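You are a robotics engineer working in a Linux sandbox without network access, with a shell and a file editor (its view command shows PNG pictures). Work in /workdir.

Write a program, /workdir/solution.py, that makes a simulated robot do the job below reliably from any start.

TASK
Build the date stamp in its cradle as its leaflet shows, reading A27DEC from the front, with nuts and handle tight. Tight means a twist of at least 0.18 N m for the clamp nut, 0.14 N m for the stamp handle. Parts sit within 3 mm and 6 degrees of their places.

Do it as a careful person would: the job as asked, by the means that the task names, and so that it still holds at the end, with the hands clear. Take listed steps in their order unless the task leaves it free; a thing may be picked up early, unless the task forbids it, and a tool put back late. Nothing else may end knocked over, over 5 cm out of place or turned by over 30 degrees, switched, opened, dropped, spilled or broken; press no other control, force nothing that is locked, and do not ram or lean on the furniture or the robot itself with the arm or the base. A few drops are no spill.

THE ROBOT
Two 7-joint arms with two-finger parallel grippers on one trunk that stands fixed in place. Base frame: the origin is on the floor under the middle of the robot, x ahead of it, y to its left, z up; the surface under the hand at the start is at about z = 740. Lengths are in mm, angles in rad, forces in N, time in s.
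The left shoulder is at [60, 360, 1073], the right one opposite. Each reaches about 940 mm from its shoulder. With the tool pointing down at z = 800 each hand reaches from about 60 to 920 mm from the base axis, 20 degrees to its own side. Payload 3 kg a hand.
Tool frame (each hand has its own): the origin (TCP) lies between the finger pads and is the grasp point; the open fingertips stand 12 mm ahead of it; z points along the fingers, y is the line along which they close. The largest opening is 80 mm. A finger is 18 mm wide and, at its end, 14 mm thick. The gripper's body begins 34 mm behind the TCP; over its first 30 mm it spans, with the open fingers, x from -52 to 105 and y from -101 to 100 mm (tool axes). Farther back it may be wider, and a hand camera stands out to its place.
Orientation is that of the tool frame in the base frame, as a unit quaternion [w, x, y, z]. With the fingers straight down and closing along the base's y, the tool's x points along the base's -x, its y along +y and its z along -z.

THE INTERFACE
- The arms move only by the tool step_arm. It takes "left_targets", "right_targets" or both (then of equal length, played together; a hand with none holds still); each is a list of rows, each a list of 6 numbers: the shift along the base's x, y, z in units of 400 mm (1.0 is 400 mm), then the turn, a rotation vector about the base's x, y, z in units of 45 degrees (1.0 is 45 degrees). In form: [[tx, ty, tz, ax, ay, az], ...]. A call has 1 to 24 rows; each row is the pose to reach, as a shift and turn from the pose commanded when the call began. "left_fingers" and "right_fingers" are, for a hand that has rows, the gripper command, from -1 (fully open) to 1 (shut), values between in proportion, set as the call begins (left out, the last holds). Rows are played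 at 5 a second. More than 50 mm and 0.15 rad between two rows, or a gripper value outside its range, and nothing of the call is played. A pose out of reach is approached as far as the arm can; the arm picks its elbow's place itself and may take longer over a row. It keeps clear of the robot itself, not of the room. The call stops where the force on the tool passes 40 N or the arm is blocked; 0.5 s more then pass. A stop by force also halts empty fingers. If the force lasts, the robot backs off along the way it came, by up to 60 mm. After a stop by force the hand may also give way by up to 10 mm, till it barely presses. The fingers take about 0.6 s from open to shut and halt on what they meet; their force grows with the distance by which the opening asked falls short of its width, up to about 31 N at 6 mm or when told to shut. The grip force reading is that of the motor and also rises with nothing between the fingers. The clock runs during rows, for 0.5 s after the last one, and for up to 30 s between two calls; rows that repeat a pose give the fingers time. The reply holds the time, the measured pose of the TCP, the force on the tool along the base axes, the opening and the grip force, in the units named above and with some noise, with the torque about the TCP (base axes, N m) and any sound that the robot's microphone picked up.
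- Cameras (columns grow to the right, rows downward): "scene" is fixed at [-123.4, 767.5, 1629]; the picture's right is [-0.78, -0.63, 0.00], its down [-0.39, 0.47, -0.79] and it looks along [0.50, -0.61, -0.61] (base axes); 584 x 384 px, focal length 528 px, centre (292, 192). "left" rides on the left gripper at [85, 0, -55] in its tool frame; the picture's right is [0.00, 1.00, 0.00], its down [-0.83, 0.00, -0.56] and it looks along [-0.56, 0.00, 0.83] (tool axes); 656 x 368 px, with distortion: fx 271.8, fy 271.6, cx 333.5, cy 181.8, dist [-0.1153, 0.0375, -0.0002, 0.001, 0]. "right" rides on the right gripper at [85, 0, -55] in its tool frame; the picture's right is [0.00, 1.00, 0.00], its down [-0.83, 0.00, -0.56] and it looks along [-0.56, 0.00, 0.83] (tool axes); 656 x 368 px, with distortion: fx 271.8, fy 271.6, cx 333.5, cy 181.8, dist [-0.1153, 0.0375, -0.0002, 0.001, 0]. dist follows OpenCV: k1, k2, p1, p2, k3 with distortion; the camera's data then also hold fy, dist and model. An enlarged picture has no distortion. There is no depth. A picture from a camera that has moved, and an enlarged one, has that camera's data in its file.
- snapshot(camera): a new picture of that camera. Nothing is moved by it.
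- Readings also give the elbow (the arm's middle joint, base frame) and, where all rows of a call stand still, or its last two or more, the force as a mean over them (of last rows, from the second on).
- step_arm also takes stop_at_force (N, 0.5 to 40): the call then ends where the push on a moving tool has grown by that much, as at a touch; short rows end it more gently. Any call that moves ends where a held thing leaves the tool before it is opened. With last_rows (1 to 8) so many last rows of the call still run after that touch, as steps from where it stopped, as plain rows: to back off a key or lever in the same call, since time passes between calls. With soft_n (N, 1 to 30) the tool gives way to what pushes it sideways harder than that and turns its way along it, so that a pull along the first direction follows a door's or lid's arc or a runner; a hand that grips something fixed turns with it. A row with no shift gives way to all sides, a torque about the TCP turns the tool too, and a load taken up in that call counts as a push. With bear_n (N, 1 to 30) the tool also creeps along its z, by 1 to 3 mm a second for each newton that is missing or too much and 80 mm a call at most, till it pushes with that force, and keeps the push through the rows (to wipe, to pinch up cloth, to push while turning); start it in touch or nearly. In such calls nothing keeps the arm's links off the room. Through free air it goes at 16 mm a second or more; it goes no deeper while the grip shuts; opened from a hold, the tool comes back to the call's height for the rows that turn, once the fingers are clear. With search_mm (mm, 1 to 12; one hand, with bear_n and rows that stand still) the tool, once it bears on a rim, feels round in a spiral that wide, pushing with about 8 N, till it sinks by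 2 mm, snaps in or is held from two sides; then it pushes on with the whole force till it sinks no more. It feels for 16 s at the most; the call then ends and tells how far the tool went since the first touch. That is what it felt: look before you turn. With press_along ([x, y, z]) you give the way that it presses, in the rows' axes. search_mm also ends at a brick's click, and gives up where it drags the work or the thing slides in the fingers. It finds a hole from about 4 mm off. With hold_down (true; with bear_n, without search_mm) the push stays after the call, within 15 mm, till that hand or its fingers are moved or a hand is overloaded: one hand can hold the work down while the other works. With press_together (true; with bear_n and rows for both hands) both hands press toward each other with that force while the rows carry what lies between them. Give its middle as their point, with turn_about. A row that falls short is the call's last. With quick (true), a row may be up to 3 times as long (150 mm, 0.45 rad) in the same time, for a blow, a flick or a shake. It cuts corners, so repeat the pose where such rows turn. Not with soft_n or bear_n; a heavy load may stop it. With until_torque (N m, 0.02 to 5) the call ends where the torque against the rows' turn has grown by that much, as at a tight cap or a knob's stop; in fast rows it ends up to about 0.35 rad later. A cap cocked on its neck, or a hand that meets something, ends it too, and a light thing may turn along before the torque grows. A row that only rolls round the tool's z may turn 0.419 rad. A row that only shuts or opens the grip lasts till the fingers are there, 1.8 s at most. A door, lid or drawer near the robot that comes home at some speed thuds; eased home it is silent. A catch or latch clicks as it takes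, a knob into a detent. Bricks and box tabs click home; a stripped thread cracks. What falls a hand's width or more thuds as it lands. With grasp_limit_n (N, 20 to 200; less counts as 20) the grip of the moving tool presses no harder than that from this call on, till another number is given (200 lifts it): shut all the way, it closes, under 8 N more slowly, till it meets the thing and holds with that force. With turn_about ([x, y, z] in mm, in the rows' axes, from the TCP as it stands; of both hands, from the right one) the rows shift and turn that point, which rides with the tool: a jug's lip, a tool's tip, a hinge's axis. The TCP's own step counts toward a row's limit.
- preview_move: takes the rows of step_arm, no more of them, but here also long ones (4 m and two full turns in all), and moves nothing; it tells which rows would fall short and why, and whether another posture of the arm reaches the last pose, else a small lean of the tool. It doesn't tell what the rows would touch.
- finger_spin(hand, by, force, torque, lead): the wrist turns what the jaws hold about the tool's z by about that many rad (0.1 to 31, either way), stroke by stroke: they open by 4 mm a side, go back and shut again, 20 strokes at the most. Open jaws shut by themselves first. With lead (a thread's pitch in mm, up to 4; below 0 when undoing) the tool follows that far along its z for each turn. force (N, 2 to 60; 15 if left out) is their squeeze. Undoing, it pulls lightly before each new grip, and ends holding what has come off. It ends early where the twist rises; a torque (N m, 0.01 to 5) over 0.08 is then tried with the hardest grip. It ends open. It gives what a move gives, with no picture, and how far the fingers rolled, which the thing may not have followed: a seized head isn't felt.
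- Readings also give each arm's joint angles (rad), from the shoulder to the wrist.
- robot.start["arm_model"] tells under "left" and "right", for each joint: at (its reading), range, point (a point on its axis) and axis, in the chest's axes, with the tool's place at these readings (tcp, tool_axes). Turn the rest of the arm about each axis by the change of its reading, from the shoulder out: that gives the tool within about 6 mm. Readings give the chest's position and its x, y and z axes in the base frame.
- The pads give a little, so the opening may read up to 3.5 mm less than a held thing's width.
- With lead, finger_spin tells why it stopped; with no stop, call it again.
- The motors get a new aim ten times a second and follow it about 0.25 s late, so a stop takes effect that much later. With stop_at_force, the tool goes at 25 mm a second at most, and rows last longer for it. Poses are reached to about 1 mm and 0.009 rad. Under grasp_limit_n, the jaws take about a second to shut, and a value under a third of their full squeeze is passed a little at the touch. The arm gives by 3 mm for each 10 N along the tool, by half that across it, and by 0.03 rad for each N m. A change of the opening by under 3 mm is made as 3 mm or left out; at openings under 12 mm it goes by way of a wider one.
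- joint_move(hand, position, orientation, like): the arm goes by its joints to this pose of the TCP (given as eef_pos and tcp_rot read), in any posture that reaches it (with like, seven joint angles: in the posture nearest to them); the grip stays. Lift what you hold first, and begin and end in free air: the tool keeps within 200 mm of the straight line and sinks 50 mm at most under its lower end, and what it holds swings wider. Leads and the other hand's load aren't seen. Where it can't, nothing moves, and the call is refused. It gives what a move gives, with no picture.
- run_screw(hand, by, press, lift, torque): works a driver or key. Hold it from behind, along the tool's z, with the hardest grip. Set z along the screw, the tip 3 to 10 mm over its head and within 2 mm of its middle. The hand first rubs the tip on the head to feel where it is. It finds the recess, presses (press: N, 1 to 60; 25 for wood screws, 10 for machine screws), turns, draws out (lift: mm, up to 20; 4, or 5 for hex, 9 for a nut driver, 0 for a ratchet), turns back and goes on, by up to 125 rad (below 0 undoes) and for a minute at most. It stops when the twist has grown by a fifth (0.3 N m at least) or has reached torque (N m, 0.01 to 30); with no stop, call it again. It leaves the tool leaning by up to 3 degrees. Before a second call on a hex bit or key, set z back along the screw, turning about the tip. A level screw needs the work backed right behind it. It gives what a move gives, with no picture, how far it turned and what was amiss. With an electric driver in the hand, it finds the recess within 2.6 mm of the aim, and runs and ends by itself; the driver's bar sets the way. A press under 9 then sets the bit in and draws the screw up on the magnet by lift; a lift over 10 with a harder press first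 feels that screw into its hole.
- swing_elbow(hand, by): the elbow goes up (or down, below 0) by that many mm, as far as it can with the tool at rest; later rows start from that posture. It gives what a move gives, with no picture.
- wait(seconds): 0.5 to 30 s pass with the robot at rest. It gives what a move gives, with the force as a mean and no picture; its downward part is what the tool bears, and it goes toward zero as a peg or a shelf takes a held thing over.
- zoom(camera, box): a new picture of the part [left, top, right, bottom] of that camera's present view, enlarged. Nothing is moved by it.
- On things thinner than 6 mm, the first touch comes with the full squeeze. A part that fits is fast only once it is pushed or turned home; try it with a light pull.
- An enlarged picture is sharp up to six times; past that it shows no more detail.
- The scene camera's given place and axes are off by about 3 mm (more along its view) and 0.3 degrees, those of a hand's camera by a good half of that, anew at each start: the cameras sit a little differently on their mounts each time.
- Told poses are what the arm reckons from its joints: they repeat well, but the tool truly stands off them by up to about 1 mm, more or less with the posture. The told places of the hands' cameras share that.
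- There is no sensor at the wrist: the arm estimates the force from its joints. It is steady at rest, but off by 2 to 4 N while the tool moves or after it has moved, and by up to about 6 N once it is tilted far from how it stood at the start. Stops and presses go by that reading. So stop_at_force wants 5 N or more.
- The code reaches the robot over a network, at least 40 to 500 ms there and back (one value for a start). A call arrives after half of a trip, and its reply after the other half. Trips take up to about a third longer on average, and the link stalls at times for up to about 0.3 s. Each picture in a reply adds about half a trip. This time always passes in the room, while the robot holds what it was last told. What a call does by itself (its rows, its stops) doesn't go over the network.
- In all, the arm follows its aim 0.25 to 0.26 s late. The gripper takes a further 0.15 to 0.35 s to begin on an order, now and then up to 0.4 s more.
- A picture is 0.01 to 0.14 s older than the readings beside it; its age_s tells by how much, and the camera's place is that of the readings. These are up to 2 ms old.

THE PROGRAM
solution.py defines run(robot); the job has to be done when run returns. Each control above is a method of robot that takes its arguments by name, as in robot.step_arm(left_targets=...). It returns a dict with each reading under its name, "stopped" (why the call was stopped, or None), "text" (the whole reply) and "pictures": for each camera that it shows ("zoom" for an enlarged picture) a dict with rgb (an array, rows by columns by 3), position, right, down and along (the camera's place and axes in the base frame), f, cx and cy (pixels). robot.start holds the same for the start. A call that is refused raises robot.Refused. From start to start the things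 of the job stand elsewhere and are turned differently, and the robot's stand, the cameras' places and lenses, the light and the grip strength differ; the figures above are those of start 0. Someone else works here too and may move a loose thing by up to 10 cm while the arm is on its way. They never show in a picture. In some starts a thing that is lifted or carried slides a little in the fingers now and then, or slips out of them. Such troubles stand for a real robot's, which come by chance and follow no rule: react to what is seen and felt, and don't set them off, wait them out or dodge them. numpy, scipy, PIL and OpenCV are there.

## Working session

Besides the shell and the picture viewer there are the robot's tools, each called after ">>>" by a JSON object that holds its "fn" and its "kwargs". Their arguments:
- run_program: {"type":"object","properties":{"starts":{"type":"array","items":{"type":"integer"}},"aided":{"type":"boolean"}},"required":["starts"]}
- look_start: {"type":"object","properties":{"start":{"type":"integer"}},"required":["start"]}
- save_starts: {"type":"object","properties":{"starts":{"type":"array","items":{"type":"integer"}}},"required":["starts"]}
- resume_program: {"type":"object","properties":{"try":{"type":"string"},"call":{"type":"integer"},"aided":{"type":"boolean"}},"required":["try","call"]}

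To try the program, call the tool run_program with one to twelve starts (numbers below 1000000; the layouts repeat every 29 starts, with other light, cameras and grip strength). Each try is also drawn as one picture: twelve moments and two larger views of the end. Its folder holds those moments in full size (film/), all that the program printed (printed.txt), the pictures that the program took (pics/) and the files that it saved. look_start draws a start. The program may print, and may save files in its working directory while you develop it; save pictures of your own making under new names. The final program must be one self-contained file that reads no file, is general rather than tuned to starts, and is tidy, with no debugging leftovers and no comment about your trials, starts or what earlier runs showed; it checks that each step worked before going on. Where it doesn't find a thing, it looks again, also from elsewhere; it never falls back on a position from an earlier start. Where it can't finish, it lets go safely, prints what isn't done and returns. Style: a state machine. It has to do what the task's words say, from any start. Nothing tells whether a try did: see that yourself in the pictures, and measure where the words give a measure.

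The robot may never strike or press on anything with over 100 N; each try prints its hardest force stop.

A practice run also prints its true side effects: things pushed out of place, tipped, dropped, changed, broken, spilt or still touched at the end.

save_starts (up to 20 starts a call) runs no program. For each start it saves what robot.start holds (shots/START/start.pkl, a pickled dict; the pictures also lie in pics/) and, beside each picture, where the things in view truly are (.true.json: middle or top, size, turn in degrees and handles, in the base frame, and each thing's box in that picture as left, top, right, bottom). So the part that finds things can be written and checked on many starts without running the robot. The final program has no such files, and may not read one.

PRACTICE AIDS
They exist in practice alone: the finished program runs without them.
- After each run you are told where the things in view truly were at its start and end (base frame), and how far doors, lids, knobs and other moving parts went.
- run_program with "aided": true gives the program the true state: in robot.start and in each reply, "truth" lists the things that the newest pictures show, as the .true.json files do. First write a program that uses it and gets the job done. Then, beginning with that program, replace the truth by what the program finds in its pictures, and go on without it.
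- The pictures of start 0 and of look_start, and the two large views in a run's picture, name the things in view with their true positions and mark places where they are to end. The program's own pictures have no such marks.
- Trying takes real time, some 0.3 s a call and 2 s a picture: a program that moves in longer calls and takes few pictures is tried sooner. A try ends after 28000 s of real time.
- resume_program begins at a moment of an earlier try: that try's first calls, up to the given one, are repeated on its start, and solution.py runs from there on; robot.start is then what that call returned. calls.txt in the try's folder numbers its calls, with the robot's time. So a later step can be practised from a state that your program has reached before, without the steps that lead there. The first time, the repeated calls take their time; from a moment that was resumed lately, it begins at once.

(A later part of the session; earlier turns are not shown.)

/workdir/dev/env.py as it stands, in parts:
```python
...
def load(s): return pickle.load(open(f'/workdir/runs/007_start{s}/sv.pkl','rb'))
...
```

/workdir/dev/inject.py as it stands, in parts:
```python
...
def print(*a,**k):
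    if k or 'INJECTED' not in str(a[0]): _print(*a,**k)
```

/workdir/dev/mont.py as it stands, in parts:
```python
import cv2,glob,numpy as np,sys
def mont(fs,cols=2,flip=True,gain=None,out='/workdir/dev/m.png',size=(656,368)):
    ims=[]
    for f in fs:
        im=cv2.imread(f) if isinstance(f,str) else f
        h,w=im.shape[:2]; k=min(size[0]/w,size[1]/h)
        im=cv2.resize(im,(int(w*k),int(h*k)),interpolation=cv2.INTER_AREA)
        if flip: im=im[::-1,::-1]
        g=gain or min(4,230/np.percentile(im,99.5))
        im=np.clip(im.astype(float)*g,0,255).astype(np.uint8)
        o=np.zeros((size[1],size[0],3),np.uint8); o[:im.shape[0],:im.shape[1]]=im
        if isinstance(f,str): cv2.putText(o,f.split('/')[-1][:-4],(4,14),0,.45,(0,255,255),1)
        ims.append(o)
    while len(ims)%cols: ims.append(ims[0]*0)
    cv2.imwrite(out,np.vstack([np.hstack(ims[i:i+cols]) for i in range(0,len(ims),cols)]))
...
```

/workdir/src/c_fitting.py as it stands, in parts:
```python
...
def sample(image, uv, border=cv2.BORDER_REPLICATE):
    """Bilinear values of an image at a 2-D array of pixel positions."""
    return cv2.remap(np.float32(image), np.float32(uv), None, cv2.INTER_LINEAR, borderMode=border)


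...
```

>>> {"fn": "run_program", "kwargs": {"starts": [116,117,118,119,120,121,122,123]}}

```text
start 116: the program ran to its end; ended at 1146 s after 572 calls; force stops 0; side effects: none; picture: runs/037_start116/film.png
truly, at the start (base frame, mm): type frame middle [476.0, -179.0, 762.0], turned 81.0 degrees; letter a type middle [723.0, 314.0, 756.0], turned -130.0 degrees; figure two type middle [520.0, 26.0, 756.0], turned -26.0 degrees; figure seven type middle [448.0, -22.0, 756.0], turned 172.0 degrees; letter d type middle [726.0, 161.0, 756.0], turned -143.0 degrees; letter e type middle [455.0, 88.0, 756.0], turned 67.0 degrees; letter c type middle [542.0, -143.0, 756.0], turned 112.0 degrees; clear cover middle [557.0, -459.0, 759.0], turned 113.0 degrees; clamp nut middle [724.0, -193.0, 749.0], turned 29.0 degrees; clamp nut middle [628.0, -234.0, 749.0], turned -110.0 degrees; stamp handle middle [790.0, -415.0, 755.0], turned 85.0 degrees; cover rest middle [540.0, -388.0, 746.0], turned -58.0 degrees; letter b type middle [640.0, 230.0, 762.0], turned -90.0 degrees; letter holder middle [640.0, 190.0, 749.0], turned -90.0 degrees; figure three type middle [520.0, 210.0, 762.0], turned -90.0 degrees; figure four type middle [520.0, 170.0, 762.0], turned -90.0 degrees
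truly, at the end (base frame, mm): type frame middle [635.0, -75.0, 782.0], turned 90.0 degrees; letter a type middle [635.0, -26.0, 772.0], turned -90.0 degrees; figure two type middle [635.0, -45.0, 772.0], turned -90.0 degrees; figure seven type middle [167.0, -30.0, 62.0], turned -163.0 degrees; letter d type middle [726.0, 161.0, 756.0], turned -143.0 degrees; letter e type middle [455.0, 88.0, 756.0], turned 67.0 degrees; letter c type middle [542.0, -143.0, 756.0], turned 112.0 degrees; clear cover middle [557.0, -459.0, 759.0], turned 113.0 degrees; clamp nut middle [724.0, -193.0, 749.0], turned 29.0 degrees; clamp nut middle [628.0, -234.0, 749.0], turned -110.0 degrees; stamp handle middle [790.0, -415.0, 755.0], turned 85.0 degrees; cover rest middle [540.0, -388.0, 746.0], turned -58.0 degrees; figure three type middle [520.0, 210.0, 762.0], turned -90.0 degrees; figure four type middle [520.0, 170.0, 762.0], turned -90.0 degrees; figure holder middle [520.0, 190.0, 749.0], turned -90.0 degrees; letter b type middle [640.0, 230.0, 762.0], turned -90.0 degrees
fit the type 7: stopped (left hand): the held thing left the tool; the commanded pose is now the measured one
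fit the type 7: the fingers did not close on the part as they should
Not done: fit the type 7, fit the type D, fit the type E, fit the type C, fit the clear cover, fit the right clamp nut, run down the right clamp nut, fit the left clamp nut, run down the left clamp nut, tighten the left clamp nut, fit the stamp handle, run down the stamp handle, tighten the stamp handle.

start 117: the program ran to its end; ended at 1978 s after 801 calls; force stops 0; side effects: none; picture: runs/037_start117/film.png
truly, at the start (base frame, mm): type frame middle [584.0, -244.0, 762.0], turned -130.0 degrees; letter a type middle [658.0, 429.0, 756.0], turned -33.0 degrees; figure two type middle [538.0, 186.0, 756.0], turned -124.0 degrees; figure seven type middle [625.0, 1.0, 756.0], turned 83.0 degrees; letter d type middle [652.0, 353.0, 756.0], turned 137.0 degrees; letter e type middle [852.0, 220.0, 756.0], turned 152.0 degrees; letter c type middle [586.0, 351.0, 756.0], turned -54.0 degrees; clear cover middle [752.0, -45.0, 760.0], turned 12.0 degrees; clamp nut middle [818.0, -143.0, 749.0], turned 37.0 degrees; clamp nut middle [787.0, -227.0, 749.0], turned -159.0 degrees; stamp handle middle [786.0, -337.0, 776.0], turned -106.0 degrees; cover rest middle [700.0, -295.0, 746.0], turned -90.0 degrees; figure three type middle [620.0, 260.0, 762.0], turned -90.0 degrees; figure four type middle [620.0, 220.0, 762.0], turned -90.0 degrees; figure holder middle [620.0, 240.0, 749.0], turned -90.0 degrees; letter b type middle [740.0, 280.0, 762.0], turned -90.0 degrees
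truly, at the end (base frame, mm): type frame middle [735.0, -25.0, 782.0], turned -90.0 degrees; letter a type middle [735.0, 23.0, 772.0], turned -89.0 degrees; figure two type middle [735.0, 4.0, 772.0], turned -90.0 degrees; figure seven type middle [735.0, -16.0, 772.0], turned -89.0 degrees; letter d type middle [735.0, -35.0, 772.0], turned -89.0 degrees; letter e type middle [735.0, -55.0, 772.0], turned -89.0 degrees; letter c type middle [735.0, -74.0, 772.0], turned -90.0 degrees; clear cover middle [735.0, -25.0, 796.0], turned 90.0 degrees; clamp nut middle [735.0, -98.0, 805.0], turned 42.0 degrees; clamp nut middle [735.0, 48.0, 805.0], turned -83.0 degrees; stamp handle middle [735.0, -25.0, 832.0], turned -41.0 degrees; figure three type middle [620.0, 260.0, 762.0], turned -90.0 degrees; figure four type middle [620.0, 220.0, 762.0], turned -90.0 degrees; figure holder middle [620.0, 240.0, 749.0], turned -90.0 degrees
The stamp is built.

start 118: the program ran to its end; ended at 1418 s after 646 calls; force stops 0; side effects: none; picture: runs/037_start118/film.png
truly, at the start (base frame, mm): type frame middle [503.0, -392.0, 762.0], turned 76.0 degrees; letter a type middle [523.0, 61.0, 756.0], turned -104.0 degrees; figure two type middle [461.0, 315.0, 756.0], turned 53.0 degrees; figure seven type middle [762.0, 277.0, 756.0], turned -77.0 degrees; letter d type middle [540.0, 128.0, 756.0], turned 77.0 degrees; letter e type middle [732.0, 86.0, 756.0], turned 64.0 degrees; letter c type middle [540.0, -90.0, 756.0], turned -58.0 degrees; clear cover middle [463.0, -197.0, 748.0], turned 69.0 degrees; clamp nut middle [757.0, -186.0, 749.0], turned 160.0 degrees; clamp nut middle [671.0, -189.0, 749.0], turned -74.0 degrees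; stamp handle middle [734.0, -361.0, 755.0], turned -19.0 degrees; cover rest middle [600.0, -295.0, 746.0], turned -90.0 degrees; figure four type middle [520.0, 220.0, 762.0], turned -90.0 degrees; figure three type middle [520.0, 260.0, 762.0], turned -90.0 degrees; figure holder middle [520.0, 240.0, 749.0], turned -90.0 degrees; letter b type middle [640.0, 280.0, 762.0], turned -90.0 degrees
truly, at the end (base frame, mm): type frame middle [635.0, -25.0, 782.0], turned 90.0 degrees; letter a type middle [635.0, 24.0, 772.0], turned -90.0 degrees; figure two type middle [635.0, 4.0, 772.0], turned -90.0 degrees; figure seven type middle [635.0, -15.0, 772.0], turned -90.0 degrees; letter d type middle [635.0, -35.0, 772.0], turned -90.0 degrees; letter e type middle [635.0, -54.0, 772.0], turned -90.0 degrees; letter c type middle [636.0, -74.0, 772.0], turned -90.0 degrees; clear cover middle [635.0, -25.0, 796.0], turned 90.0 degrees; clamp nut middle [635.0, 48.0, 805.0], turned -88.0 degrees; clamp nut middle [635.0, -98.0, 805.0], turned -82.0 degrees; stamp handle middle [635.0, -25.0, 832.0], turned 57.0 degrees; figure three type middle [520.0, 260.0, 762.0], turned -90.0 degrees; figure four type middle [520.0, 220.0, 762.0], turned -90.0 degrees; figure holder middle [520.0, 240.0, 749.0], turned -90.0 degrees; cover rest middle [600.0, -295.0, 746.0], turned -90.0 degrees; letter b type middle [640.0, 280.0, 762.0], turned -90.0 degrees
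fit the right clamp nut: the nut is not as it was last seen
The stamp is built.

start 119: the program ran to its end; ended at 1746 s after 795 calls; force stops 0; side effects: none; picture: runs/037_start119/film.png
truly, at the start (base frame, mm): type frame middle [539.0, -62.0, 762.0], turned 110.0 degrees; letter a type middle [745.0, 242.0, 756.0], turned 106.0 degrees; figure two type middle [811.0, 103.0, 756.0], turned 69.0 degrees; figure seven type middle [625.0, 347.0, 756.0], turned 70.0 degrees; letter d type middle [792.0, 38.0, 756.0], turned 14.0 degrees; letter e type middle [792.0, -38.0, 756.0], turned -155.0 degrees; letter c type middle [502.0, 81.0, 756.0], turned 91.0 degrees; clear cover middle [598.0, -300.0, 757.0], turned -139.0 degrees; clamp nut middle [734.0, -174.0, 749.0], turned 169.0 degrees; clamp nut middle [632.0, -182.0, 749.0], turned -79.0 degrees; stamp handle middle [677.0, -446.0, 755.0], turned 49.0 degrees; cover rest middle [661.0, -328.0, 746.0], turned -83.0 degrees; figure four type middle [570.0, 220.0, 762.0], turned -90.0 degrees; figure three type middle [570.0, 260.0, 762.0], turned -90.0 degrees; figure holder middle [570.0, 240.0, 749.0], turned -90.0 degrees; letter holder middle [690.0, 240.0, 749.0], turned -90.0 degrees
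truly, at the end (base frame, mm): type frame middle [685.0, -25.0, 782.0], turned 90.0 degrees; letter a type middle [685.0, 24.0, 772.0], turned -90.0 degrees; figure two type middle [685.0, 4.0, 772.0], turned -90.0 degrees; figure seven type middle [685.0, -15.0, 772.0], turned -90.0 degrees; letter d type middle [685.0, -35.0, 772.0], turned -90.0 degrees; letter e type middle [685.0, -54.0, 772.0], turned -90.0 degrees; letter c type middle [685.0, -74.0, 772.0], turned -90.0 degrees; clear cover middle [685.0, -25.0, 796.0], turned -90.0 degrees; clamp nut middle [685.0, -98.0, 805.0], turned 93.0 degrees; clamp nut middle [685.0, 48.0, 805.0], turned -3.0 degrees; stamp handle middle [685.0, -25.0, 832.0], turned -63.0 degrees; figure three type middle [570.0, 260.0, 762.0], turned -90.0 degrees; figure four type middle [570.0, 220.0, 762.0], turned -90.0 degrees; figure holder middle [570.0, 240.0, 749.0], turned -90.0 degrees
The stamp is built.

start 120: the program ran to its end; ended at 1613 s after 744 calls; force stops 0; side effects: none; picture: runs/037_start120/film.png
truly, at the start (base frame, mm): type frame middle [523.0, -383.0, 762.0], turned -79.0 degrees; letter a type middle [766.0, 80.0, 756.0], turned -101.0 degrees; figure two type middle [633.0, 84.0, 756.0], turned -161.0 degrees; figure seven type middle [775.0, -58.0, 756.0], turned -64.0 degrees; letter d type middle [587.0, -52.0, 756.0], turned -88.0 degrees; letter e type middle [505.0, 151.0, 756.0], turned -37.0 degrees; letter c type middle [505.0, 351.0, 756.0], turned -30.0 degrees; clear cover middle [632.0, -259.0, 760.0], turned -104.0 degrees; clamp nut middle [795.0, -157.0, 749.0], turned -77.0 degrees; clamp nut middle [811.0, -314.0, 749.0], turned -39.0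 degrees; stamp handle middle [725.0, -483.0, 755.0], turned 33.0 degrees; cover rest middle [643.0, -328.0, 746.0], turned -95.0 degrees; figure four type middle [570.0, 170.0, 762.0], turned -90.0 degrees; figure three type middle [570.0, 210.0, 762.0], turned -90.0 degrees; letter b type middle [690.0, 230.0, 762.0], turned -90.0 degrees; figure holder middle [570.0, 190.0, 749.0], turned -90.0 degrees
truly, at the end (base frame, mm): type frame middle [685.0, -75.0, 782.0], turned -90.0 degrees; letter a type middle [685.0, -27.0, 772.0], turned -90.0 degrees; figure two type middle [685.0, -46.0, 772.0], turned -90.0 degrees; figure seven type middle [685.0, -66.0, 772.0], turned -90.0 degrees; letter d type middle [685.0, -85.0, 772.0], turned -90.0 degrees; letter e type middle [685.0, -105.0, 772.0], turned -90.0 degrees; letter c type middle [686.0, -124.0, 772.0], turned -90.0 degrees; clear cover middle [685.0, -75.0, 796.0], turned -89.0 degrees; clamp nut middle [685.0, -148.0, 805.0], turned 10.0 degrees; clamp nut middle [685.0, -2.0, 805.0], turned 12.0 degrees; stamp handle middle [685.0, -75.0, 832.0], turned -133.0 degrees; spray bottle middle [250.0, 660.0, 885.0], turned 90.0 degrees; figure three type middle [570.0, 210.0, 762.0], turned -90.0 degrees; figure four type middle [570.0, 170.0, 762.0], turned -90.0 degrees; figure holder middle [570.0, 190.0, 749.0], turned -90.0 degrees; cover rest middle [643.0, -328.0, 746.0], turned -95.0 degrees
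truly, parts that move: spray bottle trigger turns from 0 (shut) to 20 (open) degrees: -0 at the start, -0 to -0 on the way, -0 at the end
The stamp is built.

start 121: the program ran to its end; ended at 1650 s after 771 calls; force stops 0; side effects: none; picture: runs/037_start121/film.png
truly, at the start (base frame, mm): type frame middle [633.0, -79.0, 762.0], turned 65.0 degrees; letter a type middle [845.0, 136.0, 756.0], turned 155.0 degrees; figure two type middle [636.0, 81.0, 756.0], turned -128.0 degrees; figure seven type middle [660.0, 153.0, 756.0], turned 32.0 degrees; letter d type middle [799.0, 202.0, 756.0], turned 51.0 degrees; letter e type middle [807.0, 263.0, 756.0], turned -94.0 degrees; letter c type middle [819.0, 324.0, 756.0], turned 163.0 degrees; clear cover middle [538.0, -247.0, 751.0], turned 173.0 degrees; clamp nut middle [787.0, -204.0, 749.0], turned -174.0 degrees; clamp nut middle [717.0, -215.0, 749.0], turned 20.0 degrees; stamp handle middle [724.0, -303.0, 776.0], turned -91.0 degrees; figure four type middle [620.0, 270.0, 762.0], turned -90.0 degrees; figure three type middle [620.0, 310.0, 762.0], turned -90.0 degrees; figure holder middle [620.0, 290.0, 749.0], turned -90.0 degrees; cover rest middle [605.0, -258.0, 746.0], turned -113.0 degrees; letter b type middle [740.0, 330.0, 762.0], turned -90.0 degrees
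truly, at the end (base frame, mm): type frame middle [735.0, 25.0, 782.0], turned 90.0 degrees; letter a type middle [734.0, 74.0, 772.0], turned -90.0 degrees; figure two type middle [735.0, 55.0, 772.0], turned -90.0 degrees; figure seven type middle [735.0, 35.0, 772.0], turned -90.0 degrees; letter d type middle [735.0, 16.0, 772.0], turned -90.0 degrees; letter e type middle [735.0, -4.0, 772.0], turned -90.0 degrees; letter c type middle [735.0, -24.0, 772.0], turned -90.0 degrees; clear cover middle [735.0, 26.0, 796.0], turned 90.0 degrees; clamp nut middle [735.0, -48.0, 805.0], turned -57.0 degrees; clamp nut middle [735.0, 98.0, 805.0], turned -136.0 degrees; stamp handle middle [735.0, 26.0, 832.0], turned -24.0 degrees; figure three type middle [620.0, 310.0, 762.0], turned -90.0 degrees; figure four type middle [620.0, 270.0, 762.0], turned -90.0 degrees; figure holder middle [620.0, 290.0, 749.0], turned -90.0 degrees; cover rest middle [605.0, -258.0, 746.0], turned -113.0 degrees
The stamp is built.

start 122: the program ran to its end; ended at 495 s after 278 calls; force stops 0; side effects: none; picture: runs/037_start122/film.png
truly, at the start (base frame, mm): type frame middle [564.0, -411.0, 762.0], turned -166.0 degrees; letter a type middle [813.0, 234.0, 756.0], turned -171.0 degrees; figure two type middle [711.0, 1.0, 756.0], turned 10.0 degrees; figure seven type middle [544.0, 26.0, 756.0], turned 60.0 degrees; letter d type middle [648.0, 397.0, 756.0], turned 125.0 degrees; letter e type middle [748.0, 187.0, 756.0], turned 27.0 degrees; letter c type middle [474.0, -9.0, 756.0], turned -55.0 degrees; clear cover middle [569.0, -256.0, 760.0], turned 88.0 degrees; clamp nut middle [656.0, -194.0, 749.0], turned -67.0 degrees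; clamp nut middle [625.0, -302.0, 749.0], turned -157.0 degrees; stamp handle middle [702.0, -366.0, 755.0], turned 96.0 degrees; letter holder middle [640.0, 240.0, 749.0], turned -90.0 degrees; letter b type middle [640.0, 280.0, 762.0], turned -90.0 degrees; figure four type middle [520.0, 220.0, 762.0], turned -90.0 degrees; figure three type middle [520.0, 260.0, 762.0], turned -90.0 degrees; figure holder middle [520.0, 240.0, 749.0], turned -90.0 degrees
truly, at the end (base frame, mm): type frame middle [636.0, -25.0, 782.0], turned -90.0 degrees; letter a type middle [636.0, 24.0, 772.0], turned -90.0 degrees; figure two type middle [635.0, 5.0, 772.0], turned -90.0 degrees; figure seven type middle [636.0, -15.0, 772.0], turned -90.0 degrees; letter d type middle [496.0, -115.0, 748.0], turned 28.0 degrees; letter e type middle [748.0, 187.0, 756.0], turned 27.0 degrees; letter c type middle [474.0, -9.0, 756.0], turned -55.0 degrees; clear cover middle [569.0, -256.0, 760.0], turned 88.0 degrees; clamp nut middle [656.0, -194.0, 749.0], turned -67.0 degrees; clamp nut middle [625.0, -302.0, 749.0], turned -157.0 degrees; stamp handle middle [702.0, -366.0, 755.0], turned 96.0 degrees; figure three type middle [520.0, 260.0, 762.0], turned -90.0 degrees; figure four type middle [520.0, 220.0, 762.0], turned -90.0 degrees; figure holder middle [520.0, 240.0, 749.0], turned -90.0 degrees; cover rest middle [556.0, -298.0, 746.0], turned -94.0 degrees; letter b type middle [640.0, 280.0, 762.0], turned -90.0 degrees
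fit the type D: stopped (left hand): the held thing left the tool; the commanded pose is now the measured one
fit the type D: the type cannot be taken as it lies
fit the type D: there is no place to bring it as it is held
fit the type D: there is no place to bring it as it is held
fit the type D: there is no place to bring it as it is held
fit the type D: there is no place to bring it as it is held
fit the type D: there is no place to bring it as it is held
fit the type D: there is no place to bring it as it is held
fit the type D: there is no place to bring it as it is held
fit the type D: there is no place to bring it as it is held
fit the type D: stopped in row 6 (left hand): the held thing left the tool; the commanded pose is now the measured one
fit the type D: the arm fell short
fit the type D: the arm fell short
fit the type D: the arm fell short
fit the type D: the arm fell short
fit the type D: the arm fell short
fit the type D: the arm fell short
Not done: fit the type D, fit the type E, fit the type C, fit the clear cover, fit the right clamp nut, run down the right clamp nut, fit the left clamp nut, run down the left clamp nut, tighten the left clamp nut, fit the stamp handle, run down the stamp handle, tighten the stamp handle.

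start 123: the program ran to its end; ended at 1698 s after 719 calls; force stops 0; side effects: none; picture: runs/037_start123/film.png
truly, at the start (base frame, mm): type frame middle [586.0, -160.0, 762.0], turned -89.0 degrees; letter a type middle [591.0, 22.0, 756.0], turned -117.0 degrees; figure two type middle [560.0, 334.0, 756.0], turned -93.0 degrees; figure seven type middle [563.0, 64.0, 756.0], turned 83.0 degrees; letter d type middle [539.0, -67.0, 756.0], turned 1.0 degrees; letter e type middle [496.0, -7.0, 756.0], turned 42.0 degrees; letter c type middle [715.0, 361.0, 756.0], turned 115.0 degrees; clear cover middle [611.0, -374.0, 756.0], turned -97.0 degrees; clamp nut middle [695.0, -240.0, 749.0], turned -71.0 degrees; clamp nut middle [736.0, -337.0, 749.0], turned -150.0 degrees; stamp handle middle [859.0, -409.0, 776.0], turned -56.0 degrees; cover rest middle [647.0, -331.0, 746.0], turned -89.0 degrees; figure three type middle [570.0, 210.0, 762.0], turned -90.0 degrees; figure four type middle [570.0, 170.0, 762.0], turned -90.0 degrees; letter b type middle [690.0, 230.0, 762.0], turned -90.0 degrees; figure holder middle [570.0, 190.0, 749.0], turned -90.0 degrees
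truly, at the end (base frame, mm): type frame middle [685.0, -75.0, 782.0], turned -90.0 degrees; letter a type middle [684.0, -27.0, 772.0], turned -90.0 degrees; figure two type middle [685.0, -46.0, 772.0], turned -90.0 degrees; figure seven type middle [685.0, -66.0, 772.0], turned -90.0 degrees; letter d type middle [685.0, -85.0, 772.0], turned -90.0 degrees; letter e type middle [685.0, -105.0, 772.0], turned -90.0 degrees; letter c type middle [685.0, -124.0, 772.0], turned -90.0 degrees; clear cover middle [684.0, -76.0, 796.0], turned -90.0 degrees; clamp nut middle [685.0, -148.0, 805.0], turned -34.0 degrees; clamp nut middle [685.0, -2.0, 805.0], turned -122.0 degrees; stamp handle middle [684.0, -76.0, 832.0], turned 85.0 degrees; figure three type middle [570.0, 210.0, 762.0], turned -90.0 degrees; figure four type middle [570.0, 170.0, 762.0], turned -90.0 degrees; figure holder middle [570.0, 190.0, 749.0], turned -90.0 degrees; cover rest middle [647.0, -331.0, 746.0], turned -89.0 degrees
The stamp is built.
```

```bash
cd /workdir; ls runs/037_start116 runs/037_start116/film; ls runs/037_start116/pics | wc -l; ls runs/037_start116/pics | head -5; sed -n 150,235p runs/037_start116/calls.txt | cut -c1-170
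```

```text
runs/037_start116:
calls.txt
film
film.png
pics
printed.txt
solution.py

runs/037_start116/film:
00_0s.png
01_63s.png
02_96s.png
03_136s.png
04_173s.png
05_241s.png
06_327s.png
07_475s.png
08_598s.png
09_821s.png
10_968s.png
11_1146s.png
278
000_left.json
000_left.png
000_right.json
000_right.png
000_scene.json
150 239.4 s joint_move
151 241.4 s step_arm
152 243.1 s step_arm
153 244.6 s joint_move
154 245.9 s joint_move
155 247.3 s step_arm
156 247.3 s zoom
157 249.4 s joint_move
158 251.2 s joint_move
159 252.6 s step_arm
160 252.7 s zoom
161 254.7 s joint_move
162 256.4 s joint_move
163 258.1 s joint_move
164 259.5 s joint_move
165 260.9 s step_arm
166 262.4 s joint_move
167 263.9 s joint_move
168 265.3 s step_arm
169 265.4 s zoom
170 294.6 s joint_move
171 296.1 s joint_move
172 297.5 s step_arm
173 299.2 s step_arm
174 299.3 s zoom
175 300.9 s step_arm
176 300.9 s zoom
177 303.3 s step_arm
178 303.4 s zoom
179 305.0 s step_arm
180 305.0 s zoom
181 306.7 s joint_move
182 308.2 s joint_move
183 310.3 s step_arm
184 310.4 s zoom
185 311.9 s step_arm
186 312.0 s zoom
187 314.4 s step_arm
188 314.4 s zoom
189 316.1 s step_arm
190 316.2 s zoom
191 317.8 s joint_move
192 319.3 s joint_move
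193 327.1 s joint_move
194 328.6 s joint_move
195 330.1 s joint_move
196 331.4 s step_arm
197 331.5 s zoom
198 331.6 s zoom
199 333.8 s joint_move
200 335.6 s joint_move
201 337.4 s joint_move
202 339.1 s joint_move
203 340.5 s step_arm
204 340.5 s zoom
205 342.7 s joint_move
206 344.1 s step_arm
207 344.1 s zoom
208 346.2 s joint_move
209 347.8 s joint_move
210 349.2 s step_arm
211 351.1 s joint_move
212 352.7 s joint_move
213 354.9 s joint_move
214 357.0 s step_arm
215 357.1 s zoom
216 380.8 s joint_move
217 383.0 s joint_move
218 385.1 s step_arm
219 385.2 s zoom
220 385.5 s zoom
221 387.6 s joint_move
222 389.4 s joint_move
223 391.2 s joint_move
224 393.0 s joint_move
225 394.4 s step_arm
226 394.4 s zoom
227 394.6 s zoom
228 396.7 s joint_move
229 398.5 s joint_move
230 400.1 s joint_move
231 401.4 s step_arm
232 403.4 s joint_move
233 405.5 s joint_move
234 406.8 s step_arm
235 407.0 s zoom
```

View /workdir/runs/037_start116/film.png

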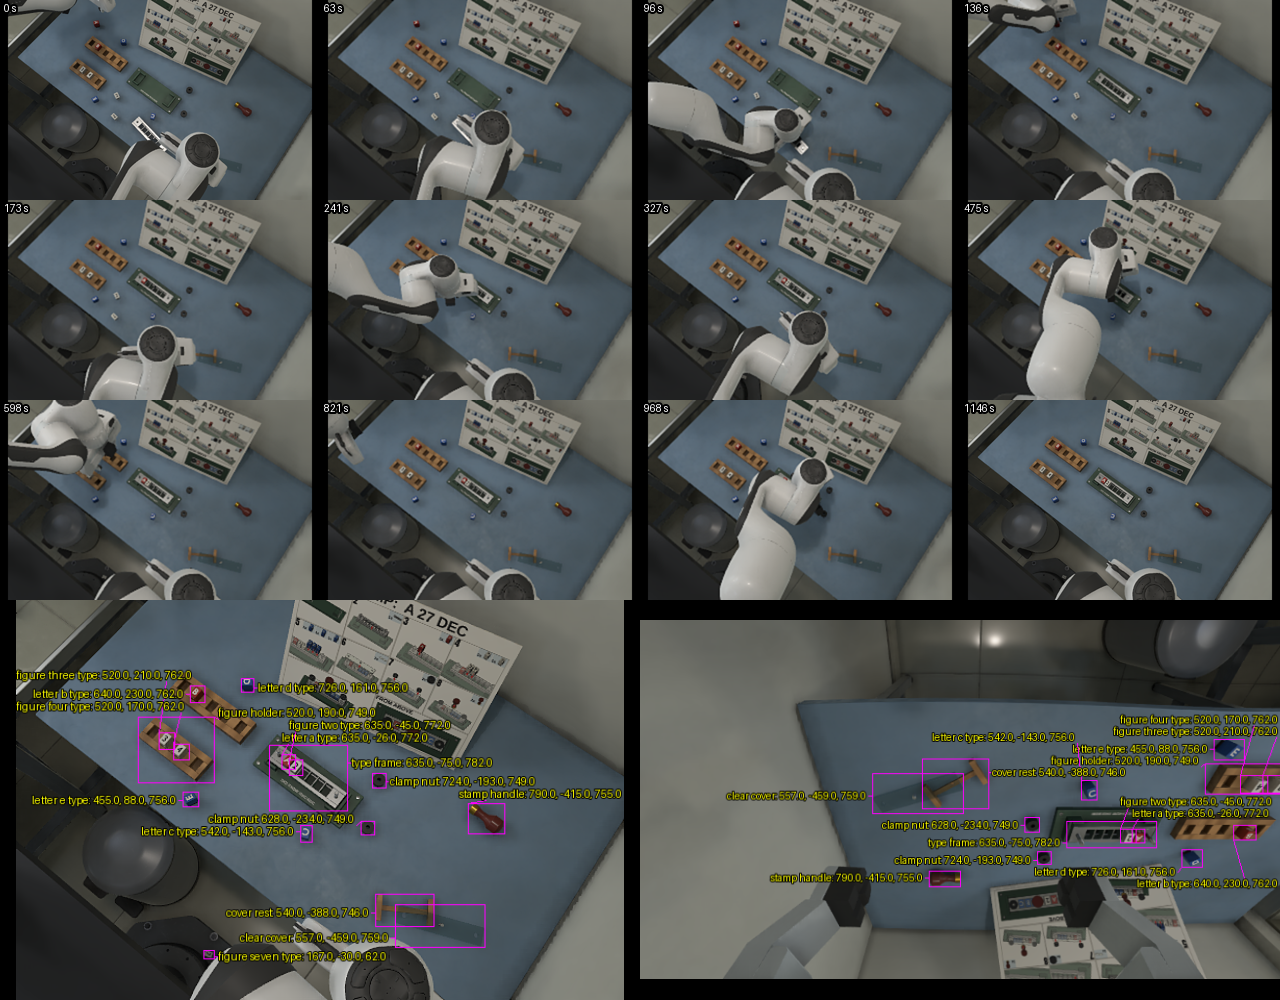

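```bash
cd /workdir && sed -n 108,150p runs/037_start116/calls.txt | tr '\n' ';'; echo; cat > dev/pz.py <<'EOF'
# list / montage the zoom pictures of a non-debug run: pz.py RUN first last [n ...]
import sys,glob,json,cv2,numpy as np
d=glob.glob('/workdir/runs/'+sys.argv[1]+'*')[0]; a,b=map(int,sys.argv[2:4]); show=list(map(int,sys.argv[4:])); ims=[]
for f in sorted(glob.glob(d+'/pics/*.json')):
    n=int(f.split('/')[-1].split('_')[0])
    if 'true' in f: continue
    j=json.load(open(f))
    if a<=n<=b: print(n,f.split('_')[-1][:-5],np.round(j['position']),np.round(j['along'],2),round(j['f']))
    if n in show:
        im=cv2.resize(cv2.imread(f[:-5]+'.png'),(480,270)); cv2.putText(im,str(n),(5,22),0,.7,(0,255,255),2); ims.append(im)
if ims:
    while len(ims)%3 and len(ims)>3: ims.append(ims[0]*0)
    cv2.imwrite('/workdir/dev/m.png',np.vstack([np.hstack(ims[i:i+3]) for i in range(0,len(ims),3)]))
EOF
python3 dev/pz.py 037_start116 36 52
```

```text
108 179.3 s step_arm;109 179.3 s zoom;110 183.4 s step_arm;111 185.5 s step_arm;112 187.5 s step_arm;113 189.1 s step_arm;114 189.1 s zoom;115 191.0 s step_arm;116 192.3 s joint_move;117 193.7 s joint_move;118 195.3 s step_arm;119 195.3 s zoom;120 195.6 s zoom;121 197.5 s step_arm;122 200.7 s step_arm;123 202.7 s step_arm;124 204.2 s step_arm;125 204.3 s zoom;126 204.5 s zoom;127 206.5 s joint_move;128 208.6 s joint_move;129 209.9 s step_arm;130 210.0 s zoom;131 210.1 s zoom;132 212.2 s joint_move;133 213.6 s joint_move;134 215.0 s joint_move;135 216.3 s step_arm;136 217.9 s joint_move;137 219.2 s joint_move;138 220.8 s joint_move;139 222.3 s joint_move;140 223.8 s joint_move;141 225.2 s step_arm;142 225.2 s zoom;143 229.2 s step_arm;144 231.4 s step_arm;145 233.4 s step_arm;146 234.9 s step_arm;147 235.0 s zoom;148 236.7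 s step_arm;149 238.2 s joint_move;150 239.4 s joint_move;
42 zoom [528. -76. 959.] [ 0.57  0.   -0.82] 315
43 zoom [528. -76. 959.] [ 0.57  0.   -0.82] 495
47 zoom [ 376. -178.  954.] [ 0.56  0.   -0.83] 315
48 zoom [ 376. -178.  954.] [ 0.56  0.   -0.83] 560
```

```bash
cd /workdir && python3 dev/pz.py 037_start116 128 170 130 131 142 147 156 160
```

```text
129 zoom [598. -11. 885.] [-0.51  0.24 -0.83] 1080
135 zoom [596. -12. 869.] [-0.5   0.25 -0.83] 564
141 zoom [ 634. -131.  880.] [ 0.    0.56 -0.83] 566
142 zoom [ 634. -131.  880.] [ 0.    0.56 -0.83] 270
148 zoom [ 635. -130.  901.] [ 0.    0.56 -0.83] 301
149 zoom [ 635. -130.  901.] [ 0.    0.56 -0.83] 1079
153 zoom [366. -22. 911.] [ 0.56  0.01 -0.83] 315
154 zoom [366. -22. 911.] [ 0.56  0.01 -0.83] 855
166 zoom [531. -33. 884.] [-0.56  0.07 -0.83] 1033
```

View /workdir/dev/m.png

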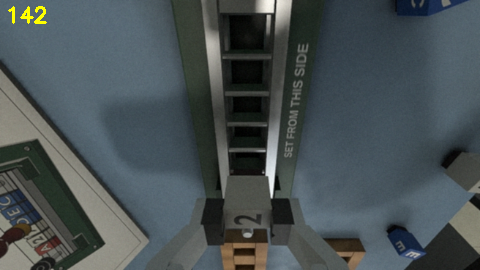

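```bash
cd /workdir && python3 dev/pz.py 037_start116 160 200 154 166 172 173 171 181 182 183; cat runs/037_start116/pics/166_zoom.json | tr -d ' \n' | cut -c1-400
```

```text
166 zoom [531. -33. 884.] [-0.56  0.07 -0.83] 1033
172 zoom [531. -34. 870.] [-0.56  0.08 -0.83] 534
182 zoom [ 544.   84. 1000.] [-0.   -0.56 -0.83] 315
186 zoom [ 672.  -45. 1000.] [-0.56 -0.   -0.83] 315
196 zoom [ 476. -158. 1000.] [ 0.28  0.49 -0.82] 315
{"position":[530.9,-33.0,884.0],"right":[-0.1283,-0.9917,0.0001],"down":[-0.8204,0.1061,0.5619],"along":[-0.5573,0.072,-0.8272],"f":1033.4,"cx":322.3,"cy":195.3,"age_s":0.039}
```

View /workdir/dev/m.png

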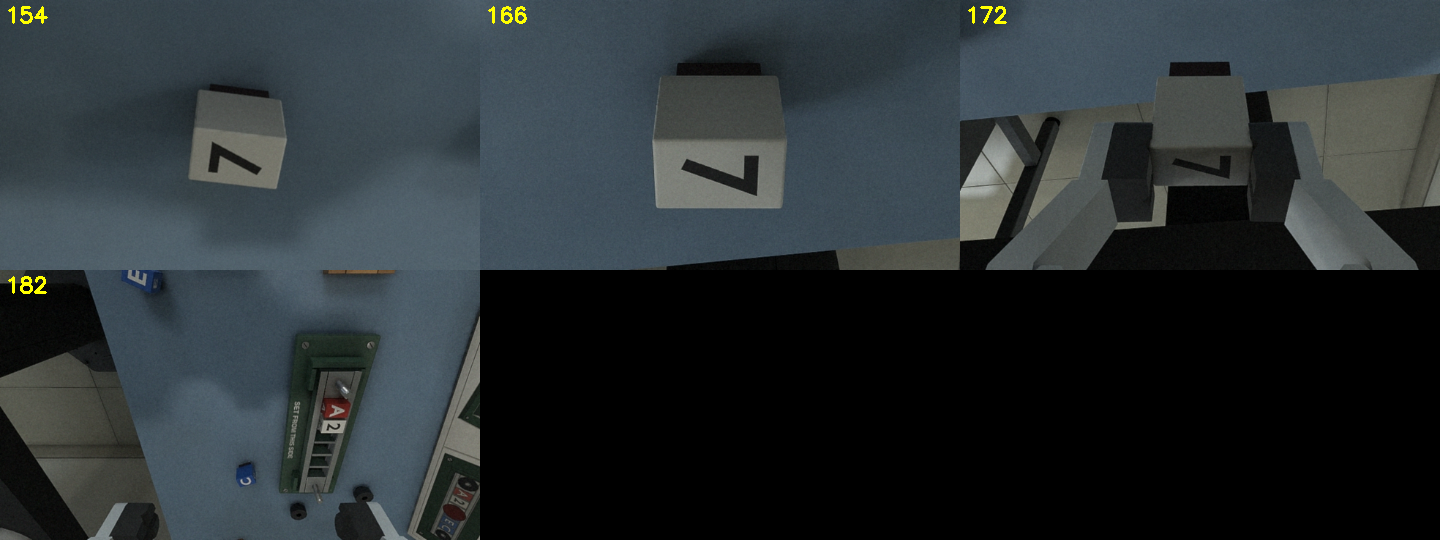

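```bash
cd /workdir && python3 dev/pz.py 037_start122 195 400 | cut -c1-70; sed -n 175,278p runs/037_start122/calls.txt | awk '{printf "%s:%s ", $1, substr($4,1,1)}'
```

```text
203 zoom [ 404.  140. 1000.] [ 0.49 -0.28 -0.83] 315
209 zoom [ 630.  138. 1001.] [-0.49 -0.28 -0.83] 315
220 zoom [515. -56. 999.] [ 0.    0.56 -0.83] 315
224 zoom [510. 157. 904.] [ 0.56 -0.   -0.83] 315
225 zoom [510. 157. 904.] [ 0.56 -0.   -0.83] 698
230 zoom [590.  76. 904.] [-0.    0.56 -0.83] 315
231 zoom [590.  76. 904.] [-0.    0.56 -0.83] 686
242 zoom [591. 236. 902.] [ 0.   -0.56 -0.83] 315
243 zoom [591. 236. 902.] [ 0.   -0.56 -0.83] 674
247 zoom [661. 196. 904.] [-0.49 -0.28 -0.83] 315
248 zoom [661. 196. 904.] [-0.49 -0.28 -0.83] 704
268 zoom [462.  58. 878.] [ 0.62  0.42 -0.66] 315
269 zoom [462.  58. 878.] [ 0.62  0.42 -0.66] 708
273 zoom [559.   7. 878.] [-0.    0.75 -0.66] 315
274 zoom [559.   7. 878.] [-0.    0.75 -0.66] 706
284 zoom [620. 210. 837.] [-0.47 -0.67 -0.58] 893
290 zoom [619. 210. 820.] [-0.46 -0.68 -0.57] 655
295 zoom [508. -93. 893.] [ 0.29  0.29 -0.91] 661
175:j 176:j 177:s 178:z 179:j 180:j 181:j 182:j 183:s 184:j 185:j 186:j 187:s 188:z 189:j 190:j 191:s 192:z 193:z 194:j 195:j 196:s 197:z 198:z 199:s 200:j 201:j 202:j 203:j 204:s 205:j 206:j 207:s 208:z 209:z 210:j 211:j 212:s 213:z 214:z 215:j 216:j 217:j 218:j 219:s 220:j 221:j 222:j 223:j 224:s 225:s 226:s 227:s 228:s 229:j 230:j 231:s 232:z 233:z 234:j 235:j 236:s 237:z 238:z 239:j 240:j 241:j 242:s 243:j 244:j 245:j 246:s 247:z 248:s 249:s 250:s 251:s 252:z 253:s 254:j 255:j 256:s 257:z 258:s 259:s 260:s 261:s 262:s 263:s 264:s 265:s 266:s 267:s 268:s 269:s 270:s 271:s 272:s 273:s 274:j 275:j 276:j 277:s 
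```

```bash
cd /workdir && python3 dev/pz.py 037_start122 0 0 203 225 243 284 290 295
```

```text
0 left [ 542.  162. 1072.] [ 0.56  0.   -0.83] 272
0 right [ 448. -372. 1099.] [ 0.56 -0.   -0.83] 272
0 scene [ 256.  213. 2148.] [ 0.22 -0.22 -0.95] 528
```

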